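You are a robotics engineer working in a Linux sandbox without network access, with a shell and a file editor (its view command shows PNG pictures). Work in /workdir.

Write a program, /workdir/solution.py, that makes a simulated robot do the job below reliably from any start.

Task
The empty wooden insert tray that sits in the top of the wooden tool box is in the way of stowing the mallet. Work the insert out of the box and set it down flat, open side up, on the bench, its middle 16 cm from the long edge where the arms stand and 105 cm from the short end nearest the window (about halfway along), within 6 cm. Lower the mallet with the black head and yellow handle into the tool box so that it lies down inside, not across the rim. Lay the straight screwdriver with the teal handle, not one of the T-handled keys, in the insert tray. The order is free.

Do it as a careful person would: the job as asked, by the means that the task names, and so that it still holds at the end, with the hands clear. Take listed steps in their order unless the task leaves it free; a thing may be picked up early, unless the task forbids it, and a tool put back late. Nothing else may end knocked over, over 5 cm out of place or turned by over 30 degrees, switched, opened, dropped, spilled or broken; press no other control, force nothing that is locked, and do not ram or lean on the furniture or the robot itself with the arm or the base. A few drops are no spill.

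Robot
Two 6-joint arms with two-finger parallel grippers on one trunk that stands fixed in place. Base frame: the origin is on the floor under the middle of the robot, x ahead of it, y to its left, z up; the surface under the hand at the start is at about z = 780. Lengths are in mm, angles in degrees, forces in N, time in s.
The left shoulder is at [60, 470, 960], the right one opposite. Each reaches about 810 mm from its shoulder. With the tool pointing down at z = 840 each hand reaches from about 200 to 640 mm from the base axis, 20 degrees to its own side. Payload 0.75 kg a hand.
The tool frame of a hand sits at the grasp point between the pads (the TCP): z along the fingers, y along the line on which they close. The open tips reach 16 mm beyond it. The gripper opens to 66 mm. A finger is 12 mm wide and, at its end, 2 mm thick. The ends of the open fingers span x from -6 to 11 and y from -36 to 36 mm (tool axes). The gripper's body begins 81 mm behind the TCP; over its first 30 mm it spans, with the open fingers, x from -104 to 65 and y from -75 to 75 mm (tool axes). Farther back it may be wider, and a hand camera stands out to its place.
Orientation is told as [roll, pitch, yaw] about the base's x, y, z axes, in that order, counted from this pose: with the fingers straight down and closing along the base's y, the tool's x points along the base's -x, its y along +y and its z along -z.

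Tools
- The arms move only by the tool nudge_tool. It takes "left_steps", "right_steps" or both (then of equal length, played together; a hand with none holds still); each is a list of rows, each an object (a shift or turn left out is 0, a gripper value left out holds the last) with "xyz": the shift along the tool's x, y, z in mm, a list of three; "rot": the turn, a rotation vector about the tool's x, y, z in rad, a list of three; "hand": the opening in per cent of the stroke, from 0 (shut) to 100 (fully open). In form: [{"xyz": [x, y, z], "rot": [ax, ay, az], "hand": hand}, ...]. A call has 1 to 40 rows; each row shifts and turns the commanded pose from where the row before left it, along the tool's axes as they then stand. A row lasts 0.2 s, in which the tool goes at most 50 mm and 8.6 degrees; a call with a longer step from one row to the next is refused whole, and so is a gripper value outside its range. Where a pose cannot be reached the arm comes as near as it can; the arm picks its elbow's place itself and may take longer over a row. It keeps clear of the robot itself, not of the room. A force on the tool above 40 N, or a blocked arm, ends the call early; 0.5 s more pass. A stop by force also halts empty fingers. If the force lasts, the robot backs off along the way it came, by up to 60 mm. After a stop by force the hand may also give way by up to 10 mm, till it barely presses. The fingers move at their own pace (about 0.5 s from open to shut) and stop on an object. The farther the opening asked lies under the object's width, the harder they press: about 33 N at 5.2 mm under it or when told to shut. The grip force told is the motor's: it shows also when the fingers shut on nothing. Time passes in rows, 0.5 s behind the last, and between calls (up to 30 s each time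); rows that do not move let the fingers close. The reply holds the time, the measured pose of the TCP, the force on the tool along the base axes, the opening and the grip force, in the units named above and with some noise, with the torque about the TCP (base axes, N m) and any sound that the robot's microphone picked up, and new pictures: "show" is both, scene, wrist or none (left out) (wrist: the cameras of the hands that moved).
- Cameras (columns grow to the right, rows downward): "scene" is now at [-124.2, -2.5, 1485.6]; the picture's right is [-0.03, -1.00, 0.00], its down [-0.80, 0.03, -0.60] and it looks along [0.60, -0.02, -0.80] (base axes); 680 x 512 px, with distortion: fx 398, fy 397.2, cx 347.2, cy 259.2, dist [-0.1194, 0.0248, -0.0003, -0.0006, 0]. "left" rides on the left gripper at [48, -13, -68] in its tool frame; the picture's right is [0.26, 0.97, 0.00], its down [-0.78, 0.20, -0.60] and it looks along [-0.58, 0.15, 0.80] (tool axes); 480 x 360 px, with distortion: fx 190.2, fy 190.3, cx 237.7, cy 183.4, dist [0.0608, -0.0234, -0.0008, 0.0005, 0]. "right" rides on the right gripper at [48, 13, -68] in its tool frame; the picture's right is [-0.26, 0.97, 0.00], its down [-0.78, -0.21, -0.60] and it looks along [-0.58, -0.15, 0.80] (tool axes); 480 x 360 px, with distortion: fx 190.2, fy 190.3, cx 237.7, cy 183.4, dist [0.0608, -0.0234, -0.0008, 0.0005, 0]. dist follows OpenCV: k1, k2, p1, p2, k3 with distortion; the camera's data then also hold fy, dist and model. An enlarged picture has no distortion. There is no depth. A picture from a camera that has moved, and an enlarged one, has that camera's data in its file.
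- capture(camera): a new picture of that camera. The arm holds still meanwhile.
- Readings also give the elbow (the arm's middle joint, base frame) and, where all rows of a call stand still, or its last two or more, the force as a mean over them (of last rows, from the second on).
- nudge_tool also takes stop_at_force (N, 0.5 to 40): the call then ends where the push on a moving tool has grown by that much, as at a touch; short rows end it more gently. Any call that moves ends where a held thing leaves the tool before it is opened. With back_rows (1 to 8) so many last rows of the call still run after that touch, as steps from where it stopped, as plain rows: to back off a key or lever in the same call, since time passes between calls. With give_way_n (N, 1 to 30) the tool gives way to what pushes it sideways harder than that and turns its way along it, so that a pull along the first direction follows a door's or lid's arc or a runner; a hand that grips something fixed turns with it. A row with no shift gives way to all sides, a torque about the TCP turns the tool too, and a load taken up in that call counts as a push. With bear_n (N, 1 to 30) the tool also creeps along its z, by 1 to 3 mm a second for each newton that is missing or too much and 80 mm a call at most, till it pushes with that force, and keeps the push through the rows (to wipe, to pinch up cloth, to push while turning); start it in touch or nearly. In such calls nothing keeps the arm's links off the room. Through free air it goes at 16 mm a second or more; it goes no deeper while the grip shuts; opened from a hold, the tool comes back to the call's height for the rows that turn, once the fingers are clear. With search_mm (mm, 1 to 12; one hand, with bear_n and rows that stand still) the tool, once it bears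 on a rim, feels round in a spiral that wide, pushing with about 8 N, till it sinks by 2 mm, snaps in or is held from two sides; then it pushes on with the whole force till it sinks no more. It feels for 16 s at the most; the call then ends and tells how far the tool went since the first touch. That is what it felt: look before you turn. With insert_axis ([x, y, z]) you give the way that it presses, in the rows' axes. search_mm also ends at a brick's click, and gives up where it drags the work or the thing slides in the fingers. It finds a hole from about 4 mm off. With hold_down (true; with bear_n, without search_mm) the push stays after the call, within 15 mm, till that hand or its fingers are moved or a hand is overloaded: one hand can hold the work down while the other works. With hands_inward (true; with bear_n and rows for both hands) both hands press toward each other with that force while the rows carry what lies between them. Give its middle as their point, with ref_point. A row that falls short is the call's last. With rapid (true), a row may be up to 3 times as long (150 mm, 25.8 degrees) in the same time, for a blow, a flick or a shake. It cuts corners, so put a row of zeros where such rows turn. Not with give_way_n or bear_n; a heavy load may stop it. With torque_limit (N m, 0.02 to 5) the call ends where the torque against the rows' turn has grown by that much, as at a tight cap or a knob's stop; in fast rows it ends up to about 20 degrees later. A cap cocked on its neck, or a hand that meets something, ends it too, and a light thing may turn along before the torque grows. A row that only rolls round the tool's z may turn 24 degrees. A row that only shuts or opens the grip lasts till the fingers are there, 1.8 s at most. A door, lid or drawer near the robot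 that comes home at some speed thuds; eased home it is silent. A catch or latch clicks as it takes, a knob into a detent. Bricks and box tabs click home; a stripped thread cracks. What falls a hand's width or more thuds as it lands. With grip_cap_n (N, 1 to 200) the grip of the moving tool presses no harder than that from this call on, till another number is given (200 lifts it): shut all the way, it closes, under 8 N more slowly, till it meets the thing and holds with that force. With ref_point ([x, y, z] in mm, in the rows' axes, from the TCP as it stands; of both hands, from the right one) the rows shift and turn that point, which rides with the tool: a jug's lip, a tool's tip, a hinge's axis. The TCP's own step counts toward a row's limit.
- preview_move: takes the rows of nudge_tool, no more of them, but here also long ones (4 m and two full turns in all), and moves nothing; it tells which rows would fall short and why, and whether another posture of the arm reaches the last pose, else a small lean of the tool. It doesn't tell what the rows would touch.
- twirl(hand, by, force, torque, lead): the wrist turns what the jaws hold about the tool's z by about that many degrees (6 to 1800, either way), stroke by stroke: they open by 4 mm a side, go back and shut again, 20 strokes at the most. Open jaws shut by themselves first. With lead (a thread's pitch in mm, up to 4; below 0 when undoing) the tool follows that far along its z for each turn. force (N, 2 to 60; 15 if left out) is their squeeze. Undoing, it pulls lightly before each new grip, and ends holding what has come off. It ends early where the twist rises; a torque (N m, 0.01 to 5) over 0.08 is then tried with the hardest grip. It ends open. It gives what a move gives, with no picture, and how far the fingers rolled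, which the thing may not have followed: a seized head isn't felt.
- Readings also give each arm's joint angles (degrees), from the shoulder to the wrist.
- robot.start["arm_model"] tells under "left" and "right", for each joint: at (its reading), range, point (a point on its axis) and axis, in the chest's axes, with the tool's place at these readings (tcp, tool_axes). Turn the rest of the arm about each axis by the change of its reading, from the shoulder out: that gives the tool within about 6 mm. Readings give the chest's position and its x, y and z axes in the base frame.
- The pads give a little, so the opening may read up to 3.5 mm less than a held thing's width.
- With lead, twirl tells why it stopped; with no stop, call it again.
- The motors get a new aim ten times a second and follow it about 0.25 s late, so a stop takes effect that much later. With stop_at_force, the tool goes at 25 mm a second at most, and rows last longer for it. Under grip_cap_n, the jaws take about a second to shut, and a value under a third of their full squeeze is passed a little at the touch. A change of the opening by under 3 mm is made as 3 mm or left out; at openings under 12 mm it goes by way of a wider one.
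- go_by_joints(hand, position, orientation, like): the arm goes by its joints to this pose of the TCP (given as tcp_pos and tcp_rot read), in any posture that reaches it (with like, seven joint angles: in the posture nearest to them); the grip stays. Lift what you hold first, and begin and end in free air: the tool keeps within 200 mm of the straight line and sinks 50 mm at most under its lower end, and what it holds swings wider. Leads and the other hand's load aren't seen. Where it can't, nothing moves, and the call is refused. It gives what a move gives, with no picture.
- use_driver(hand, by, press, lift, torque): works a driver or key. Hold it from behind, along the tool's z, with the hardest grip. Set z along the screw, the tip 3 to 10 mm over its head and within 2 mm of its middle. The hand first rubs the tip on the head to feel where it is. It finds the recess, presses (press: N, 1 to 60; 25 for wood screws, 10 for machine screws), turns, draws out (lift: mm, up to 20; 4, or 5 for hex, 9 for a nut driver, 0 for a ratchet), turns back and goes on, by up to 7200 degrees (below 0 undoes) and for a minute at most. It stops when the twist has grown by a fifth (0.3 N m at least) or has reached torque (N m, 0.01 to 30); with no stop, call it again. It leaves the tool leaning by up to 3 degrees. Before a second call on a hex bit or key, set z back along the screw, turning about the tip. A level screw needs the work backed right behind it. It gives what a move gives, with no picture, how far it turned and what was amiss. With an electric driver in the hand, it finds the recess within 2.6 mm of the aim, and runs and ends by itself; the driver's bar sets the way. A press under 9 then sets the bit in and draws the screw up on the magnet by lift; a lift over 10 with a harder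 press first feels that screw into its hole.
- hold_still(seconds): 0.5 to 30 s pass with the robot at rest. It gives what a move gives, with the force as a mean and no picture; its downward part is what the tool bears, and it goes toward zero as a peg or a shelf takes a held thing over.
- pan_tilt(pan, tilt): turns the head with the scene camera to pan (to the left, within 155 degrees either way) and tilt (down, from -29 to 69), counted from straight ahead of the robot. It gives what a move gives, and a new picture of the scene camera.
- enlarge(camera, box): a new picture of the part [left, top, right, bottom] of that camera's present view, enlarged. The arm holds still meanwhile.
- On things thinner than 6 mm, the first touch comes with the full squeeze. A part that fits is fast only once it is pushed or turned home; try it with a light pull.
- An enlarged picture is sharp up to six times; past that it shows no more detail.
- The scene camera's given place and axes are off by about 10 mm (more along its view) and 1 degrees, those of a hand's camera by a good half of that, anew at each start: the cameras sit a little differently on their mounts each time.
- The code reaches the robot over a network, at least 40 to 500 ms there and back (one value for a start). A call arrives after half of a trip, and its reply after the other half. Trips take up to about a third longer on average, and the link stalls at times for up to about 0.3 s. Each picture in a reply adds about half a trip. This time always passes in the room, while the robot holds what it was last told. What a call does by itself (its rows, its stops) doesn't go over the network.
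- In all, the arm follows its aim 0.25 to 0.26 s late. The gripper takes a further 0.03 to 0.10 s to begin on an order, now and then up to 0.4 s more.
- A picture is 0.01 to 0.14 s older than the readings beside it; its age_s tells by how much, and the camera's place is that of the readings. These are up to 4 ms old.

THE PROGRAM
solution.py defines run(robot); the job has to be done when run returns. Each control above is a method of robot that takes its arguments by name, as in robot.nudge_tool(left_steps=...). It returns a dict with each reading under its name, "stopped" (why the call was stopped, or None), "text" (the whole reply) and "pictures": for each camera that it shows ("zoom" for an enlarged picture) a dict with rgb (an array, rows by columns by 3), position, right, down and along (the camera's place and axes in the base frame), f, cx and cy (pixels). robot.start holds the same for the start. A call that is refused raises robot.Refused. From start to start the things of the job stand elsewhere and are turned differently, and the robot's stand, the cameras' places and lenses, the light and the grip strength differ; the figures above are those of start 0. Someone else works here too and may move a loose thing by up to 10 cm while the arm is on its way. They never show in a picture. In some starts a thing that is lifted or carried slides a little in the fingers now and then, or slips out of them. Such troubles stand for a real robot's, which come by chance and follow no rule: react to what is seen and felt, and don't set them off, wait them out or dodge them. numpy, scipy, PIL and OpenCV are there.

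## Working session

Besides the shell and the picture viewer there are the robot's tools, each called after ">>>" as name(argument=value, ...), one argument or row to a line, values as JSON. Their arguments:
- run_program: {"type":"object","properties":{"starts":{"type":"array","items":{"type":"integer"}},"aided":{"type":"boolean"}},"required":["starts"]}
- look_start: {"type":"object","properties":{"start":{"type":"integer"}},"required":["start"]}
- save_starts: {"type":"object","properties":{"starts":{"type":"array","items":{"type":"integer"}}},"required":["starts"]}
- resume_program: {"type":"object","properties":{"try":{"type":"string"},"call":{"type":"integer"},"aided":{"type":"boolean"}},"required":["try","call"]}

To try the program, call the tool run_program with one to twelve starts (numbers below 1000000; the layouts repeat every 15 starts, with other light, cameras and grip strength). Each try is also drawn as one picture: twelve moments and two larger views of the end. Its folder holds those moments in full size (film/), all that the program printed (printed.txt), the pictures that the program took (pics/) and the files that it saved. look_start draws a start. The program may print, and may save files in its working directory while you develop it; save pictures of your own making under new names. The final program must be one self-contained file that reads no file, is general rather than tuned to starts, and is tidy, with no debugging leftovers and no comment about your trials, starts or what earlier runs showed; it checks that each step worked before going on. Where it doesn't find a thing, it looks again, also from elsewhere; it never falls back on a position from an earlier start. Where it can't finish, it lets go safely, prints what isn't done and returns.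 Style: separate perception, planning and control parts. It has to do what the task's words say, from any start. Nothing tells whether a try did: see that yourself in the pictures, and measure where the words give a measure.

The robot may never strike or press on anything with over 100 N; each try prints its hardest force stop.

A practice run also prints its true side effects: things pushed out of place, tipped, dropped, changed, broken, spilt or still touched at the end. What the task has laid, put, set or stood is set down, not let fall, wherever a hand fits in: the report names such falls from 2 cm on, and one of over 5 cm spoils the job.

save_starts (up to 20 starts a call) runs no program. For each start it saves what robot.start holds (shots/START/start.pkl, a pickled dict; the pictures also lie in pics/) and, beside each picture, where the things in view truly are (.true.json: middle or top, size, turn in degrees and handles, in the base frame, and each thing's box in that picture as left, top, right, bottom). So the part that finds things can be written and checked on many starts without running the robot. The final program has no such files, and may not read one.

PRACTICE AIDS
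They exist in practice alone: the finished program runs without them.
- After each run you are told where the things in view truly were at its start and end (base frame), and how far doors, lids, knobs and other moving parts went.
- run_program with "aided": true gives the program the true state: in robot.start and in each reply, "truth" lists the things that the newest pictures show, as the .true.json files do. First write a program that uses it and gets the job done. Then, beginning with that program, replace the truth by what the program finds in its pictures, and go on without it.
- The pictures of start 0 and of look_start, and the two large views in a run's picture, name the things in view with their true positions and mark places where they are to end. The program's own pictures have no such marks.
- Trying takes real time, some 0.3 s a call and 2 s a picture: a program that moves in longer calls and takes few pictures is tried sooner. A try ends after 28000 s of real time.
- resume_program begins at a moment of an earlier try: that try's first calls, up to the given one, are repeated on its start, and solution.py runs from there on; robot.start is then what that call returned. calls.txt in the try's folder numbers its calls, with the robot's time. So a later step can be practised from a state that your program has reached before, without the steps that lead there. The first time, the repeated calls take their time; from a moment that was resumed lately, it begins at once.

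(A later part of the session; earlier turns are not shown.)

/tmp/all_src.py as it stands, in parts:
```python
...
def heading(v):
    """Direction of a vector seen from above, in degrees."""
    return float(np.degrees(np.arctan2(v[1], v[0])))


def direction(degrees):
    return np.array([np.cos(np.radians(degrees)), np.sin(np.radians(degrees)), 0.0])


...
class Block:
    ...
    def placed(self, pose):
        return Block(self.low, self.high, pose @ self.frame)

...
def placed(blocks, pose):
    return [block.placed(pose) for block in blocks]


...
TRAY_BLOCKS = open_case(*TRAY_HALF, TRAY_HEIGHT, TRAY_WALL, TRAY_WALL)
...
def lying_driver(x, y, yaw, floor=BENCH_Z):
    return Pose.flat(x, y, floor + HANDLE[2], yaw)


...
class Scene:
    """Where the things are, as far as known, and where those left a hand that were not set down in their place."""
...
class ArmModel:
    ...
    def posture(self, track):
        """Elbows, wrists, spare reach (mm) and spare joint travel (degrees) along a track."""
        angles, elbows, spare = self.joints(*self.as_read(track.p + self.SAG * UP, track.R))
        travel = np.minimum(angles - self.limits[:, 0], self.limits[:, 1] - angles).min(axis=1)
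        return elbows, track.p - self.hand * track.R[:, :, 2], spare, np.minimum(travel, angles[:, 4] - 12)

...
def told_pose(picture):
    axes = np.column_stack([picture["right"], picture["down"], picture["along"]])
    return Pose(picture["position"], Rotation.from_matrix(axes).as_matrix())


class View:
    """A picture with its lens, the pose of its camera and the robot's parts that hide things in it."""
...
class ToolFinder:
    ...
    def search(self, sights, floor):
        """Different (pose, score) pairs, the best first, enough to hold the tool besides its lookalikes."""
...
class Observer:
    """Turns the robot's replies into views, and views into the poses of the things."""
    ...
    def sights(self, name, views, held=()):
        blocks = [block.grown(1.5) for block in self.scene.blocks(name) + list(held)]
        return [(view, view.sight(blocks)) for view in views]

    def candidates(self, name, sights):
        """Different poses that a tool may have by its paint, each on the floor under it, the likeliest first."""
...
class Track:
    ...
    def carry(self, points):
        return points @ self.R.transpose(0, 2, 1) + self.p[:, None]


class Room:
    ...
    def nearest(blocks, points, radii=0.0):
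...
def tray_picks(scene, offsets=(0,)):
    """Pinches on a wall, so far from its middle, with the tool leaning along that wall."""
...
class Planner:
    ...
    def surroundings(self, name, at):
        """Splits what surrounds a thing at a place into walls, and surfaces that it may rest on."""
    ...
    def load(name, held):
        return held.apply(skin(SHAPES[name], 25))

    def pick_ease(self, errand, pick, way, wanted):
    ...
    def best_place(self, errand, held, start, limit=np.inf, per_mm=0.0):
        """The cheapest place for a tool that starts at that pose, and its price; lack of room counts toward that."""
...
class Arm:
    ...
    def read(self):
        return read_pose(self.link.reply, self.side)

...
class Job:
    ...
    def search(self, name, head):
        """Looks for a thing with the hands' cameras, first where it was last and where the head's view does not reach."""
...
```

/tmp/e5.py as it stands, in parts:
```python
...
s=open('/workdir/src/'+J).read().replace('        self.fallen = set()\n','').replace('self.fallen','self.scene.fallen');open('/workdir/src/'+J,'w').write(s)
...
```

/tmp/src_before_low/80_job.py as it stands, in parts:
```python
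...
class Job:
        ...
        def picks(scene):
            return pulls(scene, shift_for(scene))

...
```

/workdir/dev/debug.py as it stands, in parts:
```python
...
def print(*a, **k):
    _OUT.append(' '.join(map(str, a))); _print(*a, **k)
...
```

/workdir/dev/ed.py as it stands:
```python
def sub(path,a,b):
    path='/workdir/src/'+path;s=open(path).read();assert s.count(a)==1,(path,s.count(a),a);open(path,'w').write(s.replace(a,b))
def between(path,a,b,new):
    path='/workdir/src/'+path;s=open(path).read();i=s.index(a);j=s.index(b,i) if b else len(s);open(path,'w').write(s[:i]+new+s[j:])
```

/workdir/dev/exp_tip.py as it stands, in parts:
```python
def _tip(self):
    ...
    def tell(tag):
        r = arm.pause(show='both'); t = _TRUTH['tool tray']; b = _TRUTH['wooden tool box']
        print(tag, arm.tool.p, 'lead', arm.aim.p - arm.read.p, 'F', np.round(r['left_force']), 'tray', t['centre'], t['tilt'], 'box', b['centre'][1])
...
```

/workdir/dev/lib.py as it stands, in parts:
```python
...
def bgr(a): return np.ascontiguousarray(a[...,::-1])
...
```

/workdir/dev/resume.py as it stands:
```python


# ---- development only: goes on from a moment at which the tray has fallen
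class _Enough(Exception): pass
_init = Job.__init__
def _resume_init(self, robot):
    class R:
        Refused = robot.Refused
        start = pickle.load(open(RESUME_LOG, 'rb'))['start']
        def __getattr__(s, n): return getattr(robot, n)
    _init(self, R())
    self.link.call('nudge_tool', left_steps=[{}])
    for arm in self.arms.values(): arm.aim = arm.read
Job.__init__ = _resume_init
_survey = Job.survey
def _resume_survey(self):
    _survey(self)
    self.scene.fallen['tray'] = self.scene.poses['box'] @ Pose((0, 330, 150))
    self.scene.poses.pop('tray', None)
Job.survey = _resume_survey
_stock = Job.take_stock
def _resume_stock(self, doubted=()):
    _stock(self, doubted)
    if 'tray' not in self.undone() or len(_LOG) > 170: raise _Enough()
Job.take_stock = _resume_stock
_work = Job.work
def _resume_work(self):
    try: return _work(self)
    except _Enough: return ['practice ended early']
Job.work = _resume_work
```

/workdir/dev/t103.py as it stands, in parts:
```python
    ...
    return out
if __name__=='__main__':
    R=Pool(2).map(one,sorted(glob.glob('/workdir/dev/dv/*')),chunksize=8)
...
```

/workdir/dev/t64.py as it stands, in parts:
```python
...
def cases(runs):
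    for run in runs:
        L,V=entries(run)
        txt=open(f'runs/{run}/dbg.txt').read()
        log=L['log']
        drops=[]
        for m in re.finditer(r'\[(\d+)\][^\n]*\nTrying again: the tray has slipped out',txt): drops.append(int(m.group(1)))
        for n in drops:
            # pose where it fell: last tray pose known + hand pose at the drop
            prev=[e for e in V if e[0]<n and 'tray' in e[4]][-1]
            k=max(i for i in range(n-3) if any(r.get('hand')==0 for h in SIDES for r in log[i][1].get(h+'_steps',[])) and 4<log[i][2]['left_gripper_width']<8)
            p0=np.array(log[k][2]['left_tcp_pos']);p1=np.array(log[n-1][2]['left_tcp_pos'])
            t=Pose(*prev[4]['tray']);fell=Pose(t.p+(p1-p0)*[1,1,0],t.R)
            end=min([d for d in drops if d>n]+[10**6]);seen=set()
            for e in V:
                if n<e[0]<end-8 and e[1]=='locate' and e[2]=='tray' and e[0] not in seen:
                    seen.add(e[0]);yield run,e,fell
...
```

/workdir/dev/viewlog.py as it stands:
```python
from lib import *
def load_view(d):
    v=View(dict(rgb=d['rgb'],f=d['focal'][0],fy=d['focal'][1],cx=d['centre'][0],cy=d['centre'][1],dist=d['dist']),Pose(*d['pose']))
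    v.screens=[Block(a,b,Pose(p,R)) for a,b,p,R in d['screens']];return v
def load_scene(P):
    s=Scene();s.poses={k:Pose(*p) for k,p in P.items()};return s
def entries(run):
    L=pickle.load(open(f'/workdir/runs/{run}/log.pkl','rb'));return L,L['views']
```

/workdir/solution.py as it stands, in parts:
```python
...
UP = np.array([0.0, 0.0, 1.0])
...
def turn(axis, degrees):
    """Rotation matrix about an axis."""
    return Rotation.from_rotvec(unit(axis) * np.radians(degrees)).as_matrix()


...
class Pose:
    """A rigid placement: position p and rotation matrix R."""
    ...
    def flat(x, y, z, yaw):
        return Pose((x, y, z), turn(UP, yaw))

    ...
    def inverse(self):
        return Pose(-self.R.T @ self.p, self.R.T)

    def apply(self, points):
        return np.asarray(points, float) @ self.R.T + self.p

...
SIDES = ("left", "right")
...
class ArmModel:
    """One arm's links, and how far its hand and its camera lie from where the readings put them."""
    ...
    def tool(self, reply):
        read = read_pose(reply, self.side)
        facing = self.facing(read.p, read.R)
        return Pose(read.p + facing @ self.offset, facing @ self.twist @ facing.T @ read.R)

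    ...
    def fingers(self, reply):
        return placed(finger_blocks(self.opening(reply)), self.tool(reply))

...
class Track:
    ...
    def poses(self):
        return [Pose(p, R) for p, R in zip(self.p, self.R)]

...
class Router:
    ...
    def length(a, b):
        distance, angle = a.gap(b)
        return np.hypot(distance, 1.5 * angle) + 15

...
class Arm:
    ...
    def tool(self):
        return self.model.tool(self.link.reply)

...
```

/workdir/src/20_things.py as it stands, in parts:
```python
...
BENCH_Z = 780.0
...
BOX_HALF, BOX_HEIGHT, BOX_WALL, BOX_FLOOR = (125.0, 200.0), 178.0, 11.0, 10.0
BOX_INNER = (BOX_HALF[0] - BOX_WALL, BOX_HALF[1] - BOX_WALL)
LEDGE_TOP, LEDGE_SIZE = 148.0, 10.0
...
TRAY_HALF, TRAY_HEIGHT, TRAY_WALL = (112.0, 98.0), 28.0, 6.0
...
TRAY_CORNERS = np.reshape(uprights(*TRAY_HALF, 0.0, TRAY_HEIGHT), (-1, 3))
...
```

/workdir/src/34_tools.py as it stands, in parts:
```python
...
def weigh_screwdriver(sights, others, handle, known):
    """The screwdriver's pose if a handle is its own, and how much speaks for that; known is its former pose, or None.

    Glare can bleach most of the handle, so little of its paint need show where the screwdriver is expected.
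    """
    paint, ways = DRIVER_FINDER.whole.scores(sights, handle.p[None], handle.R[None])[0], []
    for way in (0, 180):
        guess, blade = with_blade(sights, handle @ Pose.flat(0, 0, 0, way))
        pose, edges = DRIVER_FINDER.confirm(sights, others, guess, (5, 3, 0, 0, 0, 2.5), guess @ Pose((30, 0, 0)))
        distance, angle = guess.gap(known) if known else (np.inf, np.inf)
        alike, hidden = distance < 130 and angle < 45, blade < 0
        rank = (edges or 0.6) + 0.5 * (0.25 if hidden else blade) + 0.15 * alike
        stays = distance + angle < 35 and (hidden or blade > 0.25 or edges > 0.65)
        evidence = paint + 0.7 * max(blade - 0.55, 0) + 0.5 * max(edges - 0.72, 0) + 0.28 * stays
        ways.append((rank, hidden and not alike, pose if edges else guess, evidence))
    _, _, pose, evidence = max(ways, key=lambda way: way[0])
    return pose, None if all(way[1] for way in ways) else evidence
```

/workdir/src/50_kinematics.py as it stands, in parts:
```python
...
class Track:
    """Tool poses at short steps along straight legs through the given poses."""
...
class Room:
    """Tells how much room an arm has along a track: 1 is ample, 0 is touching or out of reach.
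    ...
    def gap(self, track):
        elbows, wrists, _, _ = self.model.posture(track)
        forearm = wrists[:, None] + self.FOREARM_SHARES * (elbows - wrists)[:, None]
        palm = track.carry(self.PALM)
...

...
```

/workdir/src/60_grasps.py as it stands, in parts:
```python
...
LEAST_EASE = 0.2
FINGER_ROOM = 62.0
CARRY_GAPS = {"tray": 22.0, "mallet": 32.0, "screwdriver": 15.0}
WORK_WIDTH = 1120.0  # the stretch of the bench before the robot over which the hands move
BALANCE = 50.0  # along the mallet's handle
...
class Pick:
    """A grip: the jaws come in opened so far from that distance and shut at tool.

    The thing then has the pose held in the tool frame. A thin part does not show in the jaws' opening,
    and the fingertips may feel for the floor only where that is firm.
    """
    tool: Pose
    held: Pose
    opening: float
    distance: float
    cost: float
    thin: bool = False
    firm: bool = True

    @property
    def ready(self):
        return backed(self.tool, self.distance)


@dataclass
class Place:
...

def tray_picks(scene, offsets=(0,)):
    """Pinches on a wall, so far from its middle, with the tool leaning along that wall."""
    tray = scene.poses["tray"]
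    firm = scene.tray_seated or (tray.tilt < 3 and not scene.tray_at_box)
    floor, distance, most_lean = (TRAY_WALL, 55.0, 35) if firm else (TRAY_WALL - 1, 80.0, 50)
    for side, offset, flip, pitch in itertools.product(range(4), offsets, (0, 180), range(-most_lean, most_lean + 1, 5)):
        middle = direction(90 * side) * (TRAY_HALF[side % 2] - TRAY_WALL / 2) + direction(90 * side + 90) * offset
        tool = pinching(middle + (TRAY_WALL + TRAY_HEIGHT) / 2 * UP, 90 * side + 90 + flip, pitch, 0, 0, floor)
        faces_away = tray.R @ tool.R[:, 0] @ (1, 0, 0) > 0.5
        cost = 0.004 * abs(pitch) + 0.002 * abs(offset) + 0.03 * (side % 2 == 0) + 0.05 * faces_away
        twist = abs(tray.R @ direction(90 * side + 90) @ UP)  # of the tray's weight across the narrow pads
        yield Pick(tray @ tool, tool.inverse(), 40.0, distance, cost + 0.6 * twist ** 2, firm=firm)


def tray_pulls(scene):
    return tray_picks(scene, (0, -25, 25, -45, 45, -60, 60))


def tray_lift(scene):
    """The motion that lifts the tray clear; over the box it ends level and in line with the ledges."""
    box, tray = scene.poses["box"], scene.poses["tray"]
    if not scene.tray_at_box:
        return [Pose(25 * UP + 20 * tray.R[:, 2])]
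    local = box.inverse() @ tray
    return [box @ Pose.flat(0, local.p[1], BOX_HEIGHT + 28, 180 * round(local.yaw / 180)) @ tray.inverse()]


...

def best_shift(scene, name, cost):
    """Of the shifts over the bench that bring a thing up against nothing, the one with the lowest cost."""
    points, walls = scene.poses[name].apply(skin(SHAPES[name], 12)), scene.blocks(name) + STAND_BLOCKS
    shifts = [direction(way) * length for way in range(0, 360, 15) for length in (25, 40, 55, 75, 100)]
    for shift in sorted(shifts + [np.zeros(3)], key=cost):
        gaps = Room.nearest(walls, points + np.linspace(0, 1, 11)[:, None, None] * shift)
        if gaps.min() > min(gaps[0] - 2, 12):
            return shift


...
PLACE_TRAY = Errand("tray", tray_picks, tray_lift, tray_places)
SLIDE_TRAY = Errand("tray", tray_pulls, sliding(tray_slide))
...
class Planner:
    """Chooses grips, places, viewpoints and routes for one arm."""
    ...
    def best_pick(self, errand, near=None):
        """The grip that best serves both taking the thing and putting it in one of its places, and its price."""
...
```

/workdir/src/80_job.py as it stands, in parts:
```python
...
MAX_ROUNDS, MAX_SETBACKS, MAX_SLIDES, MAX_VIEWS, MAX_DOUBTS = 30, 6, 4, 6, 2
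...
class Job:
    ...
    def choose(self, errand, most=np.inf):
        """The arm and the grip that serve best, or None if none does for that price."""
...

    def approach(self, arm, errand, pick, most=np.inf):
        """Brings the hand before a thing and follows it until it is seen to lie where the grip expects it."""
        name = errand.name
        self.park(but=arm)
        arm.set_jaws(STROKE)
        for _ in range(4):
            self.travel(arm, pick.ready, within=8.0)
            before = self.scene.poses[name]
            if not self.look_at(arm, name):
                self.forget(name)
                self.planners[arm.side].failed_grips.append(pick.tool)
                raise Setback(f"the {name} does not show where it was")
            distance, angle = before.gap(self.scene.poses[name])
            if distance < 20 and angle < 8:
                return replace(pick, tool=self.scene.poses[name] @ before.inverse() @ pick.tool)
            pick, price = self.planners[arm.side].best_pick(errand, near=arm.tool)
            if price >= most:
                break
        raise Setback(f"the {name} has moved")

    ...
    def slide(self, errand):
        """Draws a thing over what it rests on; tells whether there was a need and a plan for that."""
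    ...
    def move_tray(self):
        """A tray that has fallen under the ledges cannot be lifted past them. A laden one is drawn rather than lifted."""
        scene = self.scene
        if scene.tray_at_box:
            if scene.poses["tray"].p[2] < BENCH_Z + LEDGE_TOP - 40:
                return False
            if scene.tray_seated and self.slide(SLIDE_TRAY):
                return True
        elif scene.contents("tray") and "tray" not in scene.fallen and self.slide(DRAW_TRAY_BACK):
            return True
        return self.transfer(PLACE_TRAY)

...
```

```bash
cd /workdir/dev && python - <<'E'
from ed import sub
sub('34_tools.py','''        stays = distance + angle < 35 and (hidden or blade > 0.25 or edges > 0.65)
        evidence = paint + 0.7 * max(blade - 0.55, 0) + 0.5 * max(edges - 0.72, 0) + 0.28 * stays
''','''        evidence = paint + 0.7 * max(blade - 0.55, 0) + 0.5 * max(edges - 0.72, 0)
        if distance + angle < 35 and (hidden or blade > 0.25 or edges > 0.65):
            evidence = max(evidence + 0.14, 0.5 + evidence / 3)
''')
E
python - <<'E'
from viewlog import *
import glob
for run,true in (('050_start4008',(621,245,-6)),('041_start3008',None),('041_start3005',None)):
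  for f in sorted(glob.glob(f'/workdir/runs/{run}/pics/1[4-9]?_left.json')):
    if true is None: continue
    pic=json.load(open(f));pic['rgb']=bgr(cv2.imread(f[:-4]+'png'))
    v=View(pic,told_pose(pic));s=Scene();k=lying_driver(*(np.array(true[:2])-42.5*direction(true[2])[:2]),true[2]);s.poses={'screwdriver':k}
    o=Observer({},s);sights=o.sights('screwdriver',[v])
    print(f[-13:],[(np.round(p.gap(k)).tolist(),e and round(e,2)) for p,e in (weigh_screwdriver(sights,[],h,k) for h in o.candidates('screwdriver',sights))])
E
cat /workdir/src/50_kinematics.py | sed -n 60,168p
```

```text
147_left.json [([3.0, 3.0], np.float64(0.74)), ([1.0, 3.0], np.float64(0.73))]
157_left.json [([2.0, 3.0], np.float64(0.72)), ([2.0, 3.0], np.float64(0.72))]
167_left.json [([2.0, 3.0], np.float64(0.73)), ([2.0, 3.0], np.float64(0.73))]
176_left.json [([2.0, 3.0], np.float64(0.73))]
184_left.json [([3.0, 3.0], np.float64(0.72))]
192_left.json [([2.0, 3.0], np.float64(0.76))]
        gap = np.full(len(points), 100.0)
        middle = points.mean(axis=1)
        extent = np.linalg.norm(points - middle[:, None], axis=2).max(axis=1) + np.max(radii)
        for block in blocks:
            near = block.distance(middle) - extent < np.minimum(gap, 50)
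            if near.any():
                gap[near] = np.minimum(gap[near], (block.distance(points[near]) - radii).min(axis=1))
        return gap

    def ease(self, poses, wanted=-np.inf):
        """The least room on the way through the poses; an upper bound of it once it falls below wanted."""
        track = Track(poses)
        reach = min(1.0, self.reach(track).min())
        return reach if reach <= max(wanted, 0) else reach * min(1.0, self.gap(track).min() / self.AMPLE_GAP)


def leaning_tool(position, yaw, pitch=0.0, roll=0.0):
    """A tool pose with its x toward yaw; pitch leans the wrist that way, roll leans it sideways."""
    return Pose(position, turn(UP, yaw + 180) @ turn([1, 0, 0], roll) @ turn([0, 1, 0], -pitch) @ TOOL_DOWN)


def backed(tool, distance):
    return tool.shifted(-distance * tool.R[:, 2])


class Router:
    """Finds poses from start to goal between which an arm keeps a clearance, or near either end what it has there."""

    MOST_TURN = 160.0  # on one leg, so that the sense of the turn is beyond doubt

    def __init__(self, room, start, goal, clearance):
        self.room, self.start, self.goal, self.clearance = room, start, goal, clearance
        self.ends = Track([start, goal], 1e4, 360.0)
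        self.end_gaps, self.least_reach = room.gap(self.ends) - 3, min(0.4, room.reach(self.ends).min() - 0.05)

    @staticmethod
    def length(a, b):
        distance, angle = a.gap(b)
        return np.hypot(distance, 1.5 * angle) + 15

    def cost(self, a, b):
        """The length of a straight leg, weighted by its lack of room and height; infinite if it is barred."""
        track = Track([a, b], 30.0, 12.0)
        reach = self.room.reach(track)
        if reach.min() < self.least_reach or a.gap(b)[1] > self.MOST_TURN:
            return np.inf
        gap = self.room.gap(track)
        least_gap = (self.end_gaps + 0.2 * np.linalg.norm(track.p[:, None] - self.ends.p, axis=2)).min(axis=1)
        if (gap < np.minimum(least_gap, self.clearance)).any():
            return np.inf
        unease = (np.maximum(0, 1 - gap / 45) ** 2 * 12 + np.maximum(0, 1 - reach) ** 2 * 4
                  + np.clip((BENCH_Z + 200 - track.p[:, 2]) / 200, 0, 1) * 3)
        return self.length(a, b) * (1 + unease.mean())

    def lowest(self):
        """The lowest way that goes straight up, across and straight down; None if all such are barred."""
        start, goal = self.start, self.goal
        middle = Pose((start.p + goal.p) / 2, start.toward(goal, 0.5).R)
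        for top in max(start.p[2], goal.p[2]) + np.array([0, 5, 10, 20, 35, 50]):
            for half_turn in (middle.R, turn(UP, 180) @ middle.R):
                way = [start, *(Pose((*pose.p[:2], top), pose.R) for pose in (start, Pose(middle.p, half_turn), goal)), goal]
                if self.room.reach(Track(way)).min() > self.least_reach and all(
                        np.isfinite(self.cost(a, b)) for a, b in zip(way, way[1:])):
                    return way
        return None

    def stations(self, count):
        """Start, goal and roomy poses around them, turned about the vertical."""
        rng, start, goal = np.random.default_rng(1), self.start, self.goal
        nodes = [start, goal]
        for _ in range(count * 12):
            base = nodes[rng.integers(2)]
            inward = (self.room.model.shoulder - base.p) * [1, 1, 0]
            if rng.random() < 0.4:
                position, spin = base.p + inward * rng.uniform(0, 0.3) + UP * rng.uniform(10, 200), rng.normal(0, 10)
            else:
                position = start.p + rng.random() * (goal.p - start.p) + inward * rng.uniform(0, 0.35) + rng.normal(0, 50, 3)
                position[2], spin = rng.uniform(BENCH_Z + 100, BENCH_Z + 340), rng.uniform(-180, 180)
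            node = Pose(position, turn(UP, spin) @ base.R)
            if self.room.ease([node], 0.45) > 0.45:
                nodes.append(node)
                if len(nodes) == count:
                    break
        return nodes

    def roomiest(self, count):
        """The cheapest way over so many stations; None if there is none."""
        start, goal = self.start, self.goal
        if self.cost(start, goal) < (8.0 if start.gap(goal)[0] < 160 else 1.15) * self.length(start, goal):
            return [start, goal]
        nodes = self.stations(count)
        costs = np.array([[self.length(a, b) for b in nodes] for a in nodes])
        known = np.zeros(costs.shape, bool)
        for _ in range(1500):
            total, before = dijkstra(costs, indices=0, return_predecessors=True)
            if not np.isfinite(total[1]):
                return None
            path = [1]
            while path[0] != 0:
                path.insert(0, before[path[0]])
            unknown = [(i, j) for i, j in zip(path, path[1:]) if not known[i, j]]
            if not unknown:
                return [nodes[i] for i in path]
            for i, j in unknown:
                costs[i, j] = costs[j, i] = self.cost(nodes[i], nodes[j])
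                known[i, j] = known[j, i] = True
        return None
```

```bash
cd /workdir/dev && python - <<'E'
from viewlog import *
import re
first=True
for f in sorted(glob.glob('/workdir/runs/0*/printed.txt')):
    t=open(f).read()
    if 'tray has slipped' not in t: continue
    run=f.split('/')[-2]
    try: L=pickle.load(open(f.replace('printed.txt','log.pkl'),'rb'))
    except Exception: continue
    dbg=open(f.replace('printed.txt','dbg.txt')).read().split('\n')
    idx=[i for i,l in enumerate(dbg) if 'tray has slipped' in l]
    T={};seq=[]
    for c,k,r in L['log']:
        for th in r.get('truth',[]) or []:
            if th['name'] in('tool tray','wooden tool box') and 'centre' in th: T[th['name']]=th
        seq.append(dict(T))
    out=[]
    for i in idx:
        nxt=[l for l in dbg[i:] if 'locate tray' in l]
        if not nxt: continue
        n=int(nxt[0][1:].split(']')[0]);S=seq[n-1]
        if 'tool tray' in S:
            if first: print(S['tool tray']);first=False
            d=np.array(S['tool tray']['centre'])-S['wooden tool box']['centre']+(7,0,89)
            out.append(f"true {d.round().astype(int).tolist()} yaw {S['tool tray']['yaw']+90:.0f} tilt {S['tool tray']['tilt']:.0f}")
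        else: out.append('est '+nxt[0].split('tray')[1][:40])
    m=re.search(r'DROP at share (\S+) aside (\S+): (\[.*?\])',t)
    print(run,m.group(3) if m else 'natural',out)
E
```

```text
{'name': 'tool tray', 'centre': [390.0, 68.0, 942.0], 'size': [196.0, 224.0, 28.0], 'yaw': -89.0, 'tilt': 0, 'foot_top_z': [928.0, 956.0]}
015_start47 natural ['true [0, 38, 162] yaw 1 tilt 0', 'true [14, 345, 14] yaw 3 tilt 0']
022_start133 natural ['true [1, 32, 162] yaw 0 tilt 0']
023_start125 natural ['true [-1, 49, 162] yaw 0 tilt 0']
023_start127 natural ['true [-5, 78, 69] yaw 0 tilt 22']
024_start135 [-6.7, 61.7, 206.7] ['true [-6, 67, 72] yaw 0 tilt 23']
024_start136 [-3.8, 155.7, 205.2] ['true [0, 156, 184] yaw -1 tilt 13']
024_start137 [3.8, 213.6, 204.2] ['true [-7, 233, 98] yaw 0 tilt 90']
024_start138 [-0.1, 178.8, 218.0] ['true [0, 174, 188] yaw -1 tilt 16']
024_start139 [-1.5, 105.9, 209.3] ['true [1, 105, 178] yaw 0 tilt 10']
024_start140 [-0.9, 285.6, 220.3] ['true [-32, 322, 14] yaw -5 tilt 0']
024_start141 [-2.5, 224.0, 208.7] ['true [3, 242, 97] yaw 0 tilt 72']
024_start142 [5.4, 343.1, 214.7] ['true [-1, 338, 14] yaw 24 tilt 0']
024_start144 [1.7, 245.5, 215.7] ['true [0, 243, 97] yaw 0 tilt 71']
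024_start145 [-1.5, 282.4, 212.9] ['true [-13, 308, 14] yaw 1 tilt 0']
024_start146 [1.9, 247.9, 209.2] ['true [9, 244, 97] yaw 0 tilt 70']
026_start165 [-2.4, 128.9, 220.7] ['true [2, 132, 192] yaw 2 tilt 0', 'true [-83, 334, 46] yaw -10 tilt 15']
026_start166 [-2.8, 52.9, 203.2] ['true [-2, 53, 177] yaw 0 tilt 8']
026_start167 [-6.8, 291.3, 209.9] ['true [-6, 301, 14] yaw 0 tilt 0']
026_start168 [3.8, 168.7, 215.3] ['true [4, 169, 192] yaw 0 tilt 0', 'true [0, 343, 14] yaw 0 tilt 0']
026_start169 [2.0, 257.4, 211.4] ['true [-57, 250, 96] yaw 0 tilt 67']
026_start170 [0.9, 67.6, 208.4] ['true [0, 68, 162] yaw 0 tilt 0']
027_start171 [2.9, 216.4, 201.9] ['true [20, 245, 98] yaw 3 tilt 73']
027_start172 [3.6, 356.4, 202.1] ['true [-7, 357, 14] yaw -2 tilt 0']
027_start173 [-1.9, 214.5, 216.9] ['true [0, 359, 14] yaw 179 tilt 180']
027_start174 [-2.5, 261.8, 212.5] ['true [8, 248, 96] yaw 0 tilt 68']
030_start213 natural ['est  True [347.7 328.2 780. ] -0.2 (5s)']
030_start214 natural ['est  True [439.3 67.3 928. ] 0.1 (6s)', 'est  True [439.1 69.1 928. ] 0.6 (6s)']
032_start240 [113.7, -208.9, 260.1] ['true [1, 28, 162] yaw 0 tilt 0']
032_start265 [-11.4, -319.7, 214.7] ['true [1, 348, 14] yaw 0 tilt 0']
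033_start242 [222.5, 339.5, 56.5] ['true [5, 354, 14] yaw 2 tilt 0']
034_start241 [139.3, 281.3, 53.8] ['true [0, 346, 14] yaw -1 tilt 0']
035_start303 natural ['est  True [344.6 70.6 943.8] -0.8 (7s)']
035_start313 natural ['est  True [337.8 326.7 780. ] 0.3 (5s)']
038_start1009 natural ['est  True [435. 135.5 946.5] 0.6 (7s)']
038_start1013 natural ['est  True [385.5 394.3 780. ] 1.0 (5s)']
039_start1016 natural ['est  True [441.3 390.7 780. ] 3.2 (5s)', 'est  True [440.5 399.4 780. ] 1.1 (6s)']
040_start1016 natural ['est  True [437.7 390.8 780. ] 1.9 (6s)']
040_start2006 natural ['est  True [444.7 390.8 780. ] 0.5 (6s)', 'est  True [447.1 394.5 780. ] 0.5 (6s)']
043_start12 [7.6, 258.8, 209.8] ['true [19, 243, 97] yaw -2 tilt 71']
043_start13 [15.4, 258.1, 215.1] ['true [23, 252, 95] yaw 0 tilt 66', 'true [3, 352, 14] yaw 88 tilt 0']
043_start4 [0.2, 249.1, 211.0] ['true [10, 301, 14] yaw 0 tilt 0']
044_start12 [2.8, 280.1, 214.4] ['true [11, 320, 14] yaw -5 tilt 0']
044_start3013 [5.1, 285.5, 209.7] ['true [22, 318, 14] yaw 2 tilt 0']
044_start4 [-3.1, 323.7, 208.8] ['true [-4, 329, 14] yaw 0 tilt 0']
044_start6 [-6.7, 321.1, 207.6] ['true [-5, 317, 14] yaw -1 tilt 0']
```

```bash
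cd /workdir/dev && python - <<'E'
from ed import sub,between
between('60_grasps.py','def tray_lift(scene):','def best_shift(','''def threading(tray):
    """Poses, in the box's frame, by which a tray that has sunk past a ledge comes up between the two.

    It is steepened about its low side, which frees the high side, and then drawn up away from the ledge over the low side.
    """
    high, slope = (-1 if tray.R[0, 2] > 0.05 else 1), max(tray.tilt, THREADING_SLOPE)
    steep, spin = turn([0, 1, 0], -high * slope), turn(UP, 180 * round(tray.yaw / 180))
    brim = steep @ (-high * TRAY_HALF[0], 0, TRAY_HEIGHT)
    start = min(tray.apply(TRAY_CORNERS)[:, 2].min() + TRAY_HEIGHT, LEDGE_TOP - LEDGE_SIZE - 8)
    way = ((7, start), (LEDGE_SIZE + 16, LEDGE_TOP - LEDGE_SIZE - 8), (LEDGE_SIZE + 16, BOX_HEIGHT + 12))
    return [Pose((-high * (BOX_INNER[0] - gap), tray.p[1], height) - brim, steep @ spin) for gap, height in way]


def tray_lift(scene):
    """The motions that lift the tray clear; over the box it ends level and in line with the ledges."""
    box, tray = scene.poses["box"], scene.poses["tray"]
    if not scene.tray_at_box:
        return [Pose(25 * UP + 20 * tray.R[:, 2])]
    local = box.inverse() @ tray
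    level = Pose.flat(0, local.p[1], BOX_HEIGHT + 28, 180 * round(local.yaw / 180))
    return [box @ pose @ tray.inverse() for pose in (threading(local) if scene.tray_sunk else []) + [level]]


def tray_slide(scene):
    """How far a seated tray must slide along the ledges to leave finger room at the end that faces its goal."""
    box = scene.poses["box"]
    toward = np.sign(box.local(scene.tray_goal)[1])
    room = BOX_INNER[1] - TRAY_HALF[1] - toward * box.local(scene.poses["tray"].p)[1]
    return -toward * max(FINGER_ROOM - room, 0.0) * scene.tray_seated * box.R[:, 1]


''')
sub('60_grasps.py','FINGER_ROOM = 62.0\n','FINGER_ROOM = 62.0\nTHREADING_SLOPE = 36.0\n')
sub('20_things.py','''    @property
    def tray_placed(self):''','''    @property
    def tray_sunk(self):
        return self.tray_at_box and self.poses["tray"].apply(TRAY_CORNERS)[:, 2].min() < BENCH_Z + LEDGE_TOP - 1.5 * LEDGE_SIZE

    @property
    def tray_placed(self):''')
sub('80_job.py','''        """A tray that has fallen under the ledges cannot be lifted past them. A laden one is drawn rather than lifted."""
        scene = self.scene
        if scene.tray_at_box:
            if scene.poses["tray"].p[2] < BENCH_Z + LEDGE_TOP - 40:
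                return False
            if scene.tray_seated and self.slide(SLIDE_TRAY):
                return True
''','''        """In the box the tray is first slid to make room for the fingers. A laden one is drawn rather than lifted."""
        scene = self.scene
        if scene.tray_at_box:
            if self.slide(SLIDE_TRAY):
                return True
''')
sub('80_job.py','''        name = errand.name
        worthwhile = self.slides[name] < MAX_SLIDES and np.linalg.norm(errand.motions(self.scene)[-1].p) > 20
        choice = worthwhile and self.choose(errand)
        if not choice:
            return False
        arm = choice[0]
        pick = self.approach(arm, errand, choice[1])
''','''        def length():
            return np.linalg.norm(errand.motions(self.scene)[-1].p)

        name = errand.name
        choice = self.slides[name] < MAX_SLIDES and length() > 20 and self.choose(errand)
        if not choice:
            return False
        arm = choice[0]
        pick = self.approach(arm, errand, choice[1])
        if length() == 0:
            return False
''')
sub('../dev/resume.py',"Pose((0, 330, 150))","Pose(RESUME_FELL)")
E
cd /workdir && cat > dev/build_resume.sh <<'E'
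cd /workdir; (cat src/*.py dev/debug.py; echo "RESUME_LOG, RESUME_FELL = '/workdir/runs/$1/log.pkl', (0, ${2:-330}, ${3:-150})"; cat dev/resume.py) > solution.py; python -c "import solution"
E
cat > dev/t104.py <<'E'
from viewlog import *
import time
L=pickle.load(open('/workdir/runs/051_start4006/log.pkl','rb'));start=L['start']
def scene_for(bx,by):
    s=Scene();s.poses['box']=Pose.flat(bx,by,780,0);s.bench=Pose.flat(bx+10-160,by+350-1050,780,0);s.fallen['tray']=Pose();return s
for bx,by in ((340,-20),(390,-20),(440,30)):
  for y in (10,45,80):
    for th,x,z in ((30,0,88),(-30,0,88),(22,5,69),(-22,-5,69),(11,2,140),(-11,-2,140),(0,0,40)):
        s=scene_for(bx,by);s.poses['tray']=s.poses['box']@Pose((x,y,z),turn([0,1,0],-th))@Pose(-14*UP)
        out=[]
        for side in SIDES:
            p=Planner(ArmModel(start,side),s);pick,price=p.best_pick(PLACE_TRAY)
            if pick: out.append(f"{side[0]} {price:.2f} at {s.poses['tray'].local(pick.tool.p).round().astype(int)[:2].tolist()}")
        print(bx,y,th,*out,end=' | ')
    print()
E
cd dev && time python t104.py
```

```text
340 10 30 | 340 10 -30 l 1.25 at [-2, 95] | 340 10 22 | 340 10 -22 l 1.19 at [-2, 95] | 340 10 11 l 0.17 at [3, 95] | 340 10 -11 l 0.76 at [-1, 95] | 340 10 0 | 
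340 45 30 | 340 45 -30 | 340 45 22 | 340 45 -22 | 340 45 11 | 340 45 -11 | 340 45 0 | 
340 80 30 | 340 80 -30 | 340 80 22 | 340 80 -22 | 340 80 11 | 340 80 -11 | 340 80 0 | 
390 10 30 | 390 10 -30 l 1.35 at [-2, 95] | 390 10 22 | 390 10 -22 | 390 10 11 l 0.49 at [3, 95] | 390 10 -11 l 0.98 at [-2, 95] | 390 10 0 | 
390 45 30 | 390 45 -30 | 390 45 22 | 390 45 -22 | 390 45 11 | 390 45 -11 | 390 45 0 | 
390 80 30 | 390 80 -30 | 390 80 22 | 390 80 -22 | 390 80 11 | 390 80 -11 | 390 80 0 | 
440 10 30 | 440 10 -30 l 1.31 at [-2, 95] | 440 10 22 | 440 10 -22 | 440 10 11 l 0.47 at [3, 95] | 440 10 -11 l 0.94 at [-2, 95] | 440 10 0 | 
440 45 30 | 440 45 -30 | 440 45 22 | 440 45 -22 | 440 45 11 | 440 45 -11 | 440 45 0 | 
440 80 30 | 440 80 -30 | 440 80 22 | 440 80 -22 | 440 80 11 | 440 80 -11 | 440 80 0 | 
real	0m48.548s
user	0m47.758s
sys	0m0.239s
```

```bash
cd /workdir && sed -n 1,60p src/50_kinematics.py; sed -n 1,60p src/25_robot_shape.py; cat > dev/t105.py <<'E'
from viewlog import *
L=pickle.load(open('/workdir/runs/051_start4006/log.pkl','rb'));start=L['start']
def scene_for(bx,by):
    s=Scene();s.poses['box']=Pose.flat(bx,by,780,0);s.bench=Pose.flat(bx+10-160,by+350-1050,780,0);s.fallen['tray']=Pose();return s
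for th,x,z in ((30,0,88),(-22,-5,69)):
    s=scene_for(390,-20);s.poses['tray']=s.poses['box']@Pose((x,45,z),turn([0,1,0],-th))@Pose(-14*UP)
    for side in SIDES:
        p=Planner(ArmModel(start,side),s);mo=tray_lift(s);best={}
        for pick in tray_picks(s):
            way=[m@pick.tool for m in mo];key=tuple(np.sign(np.round(s.poses['tray'].local(pick.tool.p)[:2]/50)).astype(int))
            reach=min(1,Room(p.model,[]).reach(Track([pick.ready,pick.tool]+way,100.)).min())
            ease=p.pick_ease(PLACE_TRAY,pick,way,-9) if reach>0.1 else -9
            pl=p.best_place(PLACE_TRAY,pick.held,way[-1])[1] if ease>0.2 else 99
            b=best.setdefault(key,[-9,-9,99]);b[0]=max(b[0],reach);b[1]=max(b[1],ease);b[2]=min(b[2],pl)
        print(th,side,{(int(k[0]),int(k[1])):np.round(v,2).tolist() for k,v in best.items()})
E
cd dev; python t105.py
```

```text
# ----------------------------------------------------------------------------
# Planning: reach, clearance and routes
# ----------------------------------------------------------------------------

AMPLE_REACH, LIFTING_REACH = 75.0, 125.0  # reach to spare, in general and for lifting the mallet


class Track:
    """Tool poses at short steps along straight legs through the given poses."""

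    def __init__(self, poses, mm=20.0, degrees=8.0):
        points, turns = [poses[0].p[None]], [poses[0].R[None]]
        for a, b in zip(poses, poses[1:]):
            spin = Rotation.from_matrix(a.R.T @ b.R).as_rotvec()
            count = int(np.ceil(max(np.linalg.norm(b.p - a.p) / mm, np.degrees(np.linalg.norm(spin)) / degrees, 1e-6)))
            shares = np.arange(1, count + 1)[:, None] / count
            points.append(a.p + shares * (b.p - a.p))
            turns.append(a.R @ Rotation.from_rotvec(shares * spin).as_matrix())
        self.p, self.R = np.concatenate(points), np.concatenate(turns)

    def poses(self):
        return [Pose(p, R) for p, R in zip(self.p, self.R)]

    def carry(self, points):
        return points @ self.R.transpose(0, 2, 1) + self.p[:, None]


class Room:
    """Tells how much room an arm has along a track: 1 is ample, 0 is touching or out of reach.

    Walls are kept clear of by everything. Fingers and load may touch the close blocks, and the rest
    of the arm may come nearer to these than to walls.
    """

    AMPLE_GAP, AMPLE_TRAVEL = 25.0, 10.0
    PALM = skin(PALM_BLOCKS, 22)
    FOREARM_SHARES = np.linspace(0, 1, 11)[:, None]
    FOREARM_RADII = np.array([40, 40, 40, 40, 38, 26, 26, 26, 50, 55, 55])

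    def __init__(self, model, walls, close=(), opening=STROKE, load=None, ample_reach=AMPLE_REACH):
        self.model, self.walls, self.close, self.ample_reach = model, list(walls), list(close), ample_reach
        self.soft = skin(finger_blocks(opening), 25)
        if load is not None:
            self.soft = np.concatenate([self.soft, load])

    def reach(self, track):
        _, _, spare, travel = self.model.posture(track)
        return np.minimum(spare / self.ample_reach, travel / self.AMPLE_TRAVEL)

    def gap(self, track):
        elbows, wrists, _, _ = self.model.posture(track)
        forearm = wrists[:, None] + self.FOREARM_SHARES * (elbows - wrists)[:, None]
        palm = track.carry(self.PALM)
        hand = np.concatenate([palm, track.carry(self.soft)], axis=1)
        return np.min([self.nearest(self.walls, hand), 2 * self.nearest(self.close, palm),
                       self.nearest(self.walls + self.close, forearm, self.FOREARM_RADII)], axis=0)

    @staticmethod
    def nearest(blocks, points, radii=0.0):
        gap = np.full(len(points), 100.0)
# ----------------------------------------------------------------------------
# What the robot looks like (its hand in the tool frame, its stand in the base frame)
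# ----------------------------------------------------------------------------

SIDES = ("left", "right")
TIP, STROKE, PAD_MIDDLE = 17.0, 66.0, 3.0
PALM_BLOCKS = [Block((-28, -75, -116), (26, 75, -81)), Block((-104, -26, -140), (-28, 26, -84)),
               Block((42, -24, -88), (65, 24, -67)), Block((-36, -36, -215), (36, 36, -116))]
STAND_FRONT = 182.0
STAND_BLOCKS = [Block((-200, -640, 700), (STAND_FRONT, 640, 838))] + [
    Block((-30, s * 385, 838), (145, s * 555, 985)) for s in (-1, 1)]


def finger_blocks(opening):
    """Both fingers, in steps from the tip back."""
    steps = ((TIP, 2, -4, 10, 7), (2, -14, -8, 15, 14), (-14, -30, -11, 18, 23),
             (-30, -44, -13, 23, 31), (-44, -81, -18, 30, 42))
    return [Block((x0, s * opening / 2, z0), (x1, s * (opening / 2 + thick), z1))
            for s in (-1, 1) for z0, z1, x0, x1, thick in steps]


def fingertips(opening):
    return np.array([(x, s * (opening / 2 + 1), TIP) for x in (-3, 9) for s in (-1, 1)])


def finger_edges(side, opening):
    """The fingers' outline as the camera on that hand sees it."""
    near, y, end = (-1 if side == "left" else 1), opening / 2 + 1.2, 20.7
    edges = [((8.2, near * (y - 2.5), end), (13.2, near * (y + 8.7), -5)), ((8.2, -near * y, end), (14, -near * y, -5))]
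    for s in (-1, 1):
        edges += [((8.2, s * y, end), (-2.8, s * y, end)), ((-2.8, s * y, end), (-10, s * y, -20))]
    return edges


def read_pose(reply, side):
    angles = Rotation.from_euler("xyz", reply[side + "_tcp_rot"], degrees=True)
    return Pose(reply[side + "_tcp_pos"], angles.as_matrix() @ TOOL_DOWN)


class ArmModel:
    """One arm's links, and how far its hand and its camera lie from where the readings put them."""

    SAG = 10.0

    def __init__(self, start, side):
        self.side = side
        model = start["arm_model"][side]
        points = np.array(model["point"]) + start["chest position"]
        self.shoulder, elbow, wrist = points[1], points[3], points[5]
        self.upper, self.fore = np.linalg.norm(elbow - self.shoulder), np.linalg.norm(wrist - elbow)
        self.hand = np.linalg.norm(np.array(model["tcp"]) + start["chest position"] - wrist)
        self.sense = np.sign(model["axis"][0][2])
        self.limits = np.array(model["range"])[[0, 1, 3, 4, 5, 6]]
        self.crook = np.radians(model["at"][3]) - np.arccos(unit(elbow - self.shoulder) @ unit(wrist - elbow))
        self.offset, self.twist = np.zeros(3), np.eye(3)
        self.camera = read_pose(start, side).inverse() @ told_pose(start["pictures"][side])

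    def facing(self, points, turns):
        """For tool poses, the turn about the vertical that takes the base's x into the plane of the arm."""
        x, y, _ = (points - self.hand * turns[..., 2] - self.shoulder).T
30 left {(1, 0): [0.68, -0.18, 99.0], (0, 1): [1.0, -0.09, 99.0], (-1, 0): [1.0, -0.12, 99.0], (0, -1): [0.14, -0.13, 99.0]}
30 right {(1, 0): [0.32, -0.2, 99.0], (0, 1): [-0.71, -9.0, 99.0], (-1, 0): [1.0, -0.07, 99.0], (0, -1): [1.0, 0.02, 99.0]}
-22 left {(1, 0): [0.34, -0.59, 99.0], (0, 1): [1.0, -0.17, 99.0], (-1, 0): [1.0, -0.2, 99.0], (0, -1): [-0.76, -9.0, 99.0]}
-22 right {(1, 0): [-0.77, -9.0, 99.0], (0, 1): [-1.31, -9.0, 99.0], (-1, 0): [1.0, -0.21, 99.0], (0, -1): [0.68, 0.17, 99.0]}
```

```bash
cd /workdir/dev && python - <<'E'
from ed import sub,between
between('60_grasps.py','def tray_slide(scene):','def best_shift(','''def tray_slide(scene):
    """How far the tray must slide along the box to leave room at the end that faces its goal: for the hand if it has sunk."""
    box = scene.poses["box"]
    toward = np.sign(box.local(scene.tray_goal)[1])
    room = BOX_INNER[1] - TRAY_HALF[1] - toward * box.local(scene.poses["tray"].p)[1]
    wanted = HAND_ROOM if scene.tray_sunk else FINGER_ROOM * scene.tray_seated
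    return -toward * max(wanted - room, 0.0) * box.R[:, 1]


''')
sub('60_grasps.py','FINGER_ROOM = 62.0\n','FINGER_ROOM, HAND_ROOM = 62.0, 108.0\n')
sub('60_grasps.py','''def tray_picks(scene, offsets=(0,)):
    """Pinches on a wall, so far from its middle, with the tool leaning along that wall."""
''','''def tray_pinches(scene, offsets):
    """Pinches on a wall, so far from its middle, with the tool leaning along that wall."""
''')
sub('60_grasps.py','''def tray_pulls(scene):
    return tray_picks(scene, (0, -25, 25, -45, 45, -60, 60))
''','''def tray_picks(scene):
    return tray_pinches(scene, (0, -12, 12, -24, 24) if scene.tray_sunk else (0,))


def tray_pulls(scene):
    return tray_pinches(scene, (0, -25, 25, -45, 45, -60, 60))
''')
E
cat > t104.py <<'E'
from viewlog import *
from multiprocessing import Pool
L=pickle.load(open('/workdir/runs/051_start4006/log.pkl','rb'));start=L['start'];del L
def scene_for(bx,by):
    s=Scene();s.poses['box']=Pose.flat(bx,by,780,0);s.bench=Pose.flat(bx+10-160,by+350-1050,780,0);s.fallen['tray']=Pose();return s
def one(a):
    bx,by,y,errand=a;line=f'{bx},{by} y{y} {errand[:5]}: '
    for th,x,z in ((32,0,88),(-32,0,88),(22,5,69),(-22,-5,69),(11,2,140),(-11,-2,140),(0,0,40)):
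        s=scene_for(bx,by);s.poses['tray']=s.poses['box']@Pose((x,y,z),turn([0,1,0],-th))@Pose(-14*UP)
        out=[]
        for side in SIDES:
            p=Planner(ArmModel(start,side),s);pick,price=p.best_pick(globals()[errand])
            if pick: out.append(f"{side[0]} {price:.2f} {s.poses['tray'].local(pick.tool.p).round().astype(int)[:2].tolist()}".replace(', ',','))
        line+=f"{th}° {' '.join(out)} | "
    return line
if __name__=='__main__':
    for l in Pool(2).map(one,[(bx,by,y,e) for y,e in ((70,'SLIDE_TRAY'),(-17,'PLACE_TRAY')) for bx,by in ((340,-20),(390,30),(440,-20),(440,30))]): print(l)
E
time python t104.py
```

```text
340,-20 y70 SLIDE: 32° r 0.73 [64,-95] | -32° r 0.76 [-45,-95] | 22°  | -22°  | 11° r 0.34 [3,-95] | -11° r 0.25 [-59,-95] | 0°  | 
390,30 y70 SLIDE: 32°  | -32° r 1.12 [-66,-95] | 22°  | -22°  | 11° r 0.64 [1,-95] | -11° r 0.66 [-51,-95] | 0°  | 
440,-20 y70 SLIDE: 32° r 1.04 [63,-95] | -32° r 0.93 [-66,-95] | 22°  | -22°  | 11° r 0.50 [1,-95] | -11° r 0.49 [-66,-95] | 0°  | 
440,30 y70 SLIDE: 32°  | -32° r 1.32 [-66,-95] | 22°  | -22°  | 11° r 0.82 [1,-95] | -11° r 0.79 [-51,-95] | 0°  | 
340,-20 y-17 PLACE: 32° l 1.00 [27,95] | -32° l 1.08 [-2,95] | 22° l 0.94 [27,95] | -22° l 1.21 [-2,95] | 11° l 0.34 [14,95] | -11° l 0.89 [10,95] | 0°  | 
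390,30 y-17 PLACE: 32° l 0.97 [27,95] | -32° l 0.94 [-26,95] | 22° l 0.91 [27,95] | -22° l 1.14 [-2,95] | 11° l 0.19 [25,95] | -11° l 0.82 [-1,95] | 0°  | 
440,-20 y-17 PLACE: 32°  | -32°  | 22°  | -22°  | 11° l 0.91 [25,95] | -11°  | 0°  | 
440,30 y-17 PLACE: 32°  | -32° l 1.18 [-2,95] | 22°  | -22° l 1.22 [10,95] | 11° l 0.48 [25,95] | -11° l 1.08 [22,95] | 0°  | 
real	1m41.908s
user	3m18.991s
sys	0m0.195s
```

```bash
cd /workdir/dev && cat > t105.py <<'E'
from viewlog import *
L=pickle.load(open('/workdir/runs/051_start4006/log.pkl','rb'));start=L['start']
def scene_for(bx,by):
    s=Scene();s.poses['box']=Pose.flat(bx,by,780,0);s.bench=Pose.flat(bx+10-160,by+350-1050,780,0);s.fallen['tray']=Pose();return s
for bx,by,y,th,x,z,side,E in ((390,-20,70,22,5,69,'right',SLIDE_TRAY),(390,-20,70,-22,-5,69,'right',SLIDE_TRAY),(440,-20,-17,32,0,88,'left',PLACE_TRAY),(440,-20,-17,-22,-5,69,'left',PLACE_TRAY)):
    s=scene_for(bx,by);s.poses['tray']=s.poses['box']@Pose((x,y,z),turn([0,1,0],-th))@Pose(-14*UP)
    p=Planner(ArmModel(start,side),s);mo=E.motions(s);rows=[]
    walls,close=p.surroundings('tray',s.poses['tray']);thing=placed(TRAY_BLOCKS,s.poses['tray'])
    for pick in E.picks(s):
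        way=[m@pick.tool for m in mo];loc=s.poses['tray'].local(pick.tool.p)
        if abs(abs(loc[1])-95)>3: continue
        T=Track([pick.ready,pick.tool]+way);R=Room(p.model,walls,close,40.)
        _,_,spare,travel=p.model.posture(T)
        if spare.min()<5 or travel.min()<1: continue
        palm=Room.nearest(walls,T.carry(Room.PALM));soft=Room.nearest(walls,T.carry(R.soft));pt=Room.nearest(thing,Track([pick.tool]).carry(Room.PALM))
        g=R.gap(T)
        rows.append((min(g.min(),2*pt.min())/25*min(1,spare.min()/75,travel.min()/10),loc.round()[:2],'x',round(heading(pick.tool.R[:,0])),'lean',round(np.degrees(np.arcsin(-pick.tool.R[0,2]))),'spare',spare.min().round(),'travel',travel.min().round(),'palm',palm.min().round(),palm.argmin(),len(palm),'soft',soft.min().round(),'pt',pt.round(),'gap',g.min().round()))
    print(bx,th,side)
    for r in sorted(rows,key=lambda r:-r[0])[:4]: print('  ',round(r[0],2),*r[1:])
E
python t105.py
```

```text
390 22 right
   0.08 [  3. -95.] x 180 lean -17 spare 81.0 travel 33.0 palm 2.0 9 10 soft 15.0 pt [65.] gap 2.0
   0.08 [  3. -95.] x 180 lean -22 spare 95.0 travel 35.0 palm 2.0 10 11 soft 15.0 pt [61.] gap 2.0
   0.08 [ 28. -95.] x 180 lean -22 spare 81.0 travel 33.0 palm 2.0 10 11 soft 15.0 pt [61.] gap 2.0
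   0.08 [ 28. -95.] x 180 lean -27 spare 95.0 travel 33.0 palm 2.0 9 10 soft 15.0 pt [56.] gap 2.0
390 -22 right
   0.11 [-65. -95.] x 0 lean -3 spare 69.0 travel 38.0 palm 3.0 9 10 soft 15.0 pt [57.] gap 3.0
   0.1 [-65. -95.] x 0 lean 2 spare 56.0 travel 36.0 palm 3.0 9 10 soft 15.0 pt [61.] gap 3.0
   0.08 [ -2. -95.] x 180 lean -18 spare 87.0 travel 35.0 palm 2.0 9 10 soft 15.0 pt [7.] gap 2.0
   0.08 [ 23. -95.] x 180 lean -18 spare 79.0 travel 31.0 palm 2.0 9 10 soft 15.0 pt [7.] gap 2.0
440 32 left
   -0.01 [-9. 95.] x 180 lean -37 spare 5.0 travel 21.0 palm -5.0 6 20 soft -0.0 pt [56.] gap -5.0
   -0.01 [-27.  95.] x 0 lean -32 spare 5.0 travel 18.0 palm -5.0 5 20 soft 4.0 pt [61.] gap -5.0
   -0.02 [25. 95.] x 180 lean -47 spare 7.0 travel 25.0 palm -4.0 1 19 soft 9.0 pt [44.] gap -4.0
   -0.02 [ 8. 95.] x 0 lean -42 spare 6.0 travel 25.0 palm -5.0 7 19 soft 16.0 pt [59.] gap -5.0
440 -22 left
   0.02 [22. 95.] x 180 lean -28 spare 9.0 travel 25.0 palm 4.0 1 21 soft 36.0 pt [5.] gap 4.0
   -0.01 [-6. 95.] x 0 lean -23 spare 5.0 travel 22.0 palm -5.0 5 21 soft 39.0 pt [4.] gap -5.0
   -0.01 [-26.  95.] x 180 lean -23 spare 6.0 travel 20.0 palm -5.0 2 21 soft 17.0 pt [5.] gap -5.0
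   -0.02 [-18.  95.] x 0 lean -23 spare 7.0 travel 22.0 palm -5.0 4 22 soft 30.0 pt [13.] gap -5.0
```

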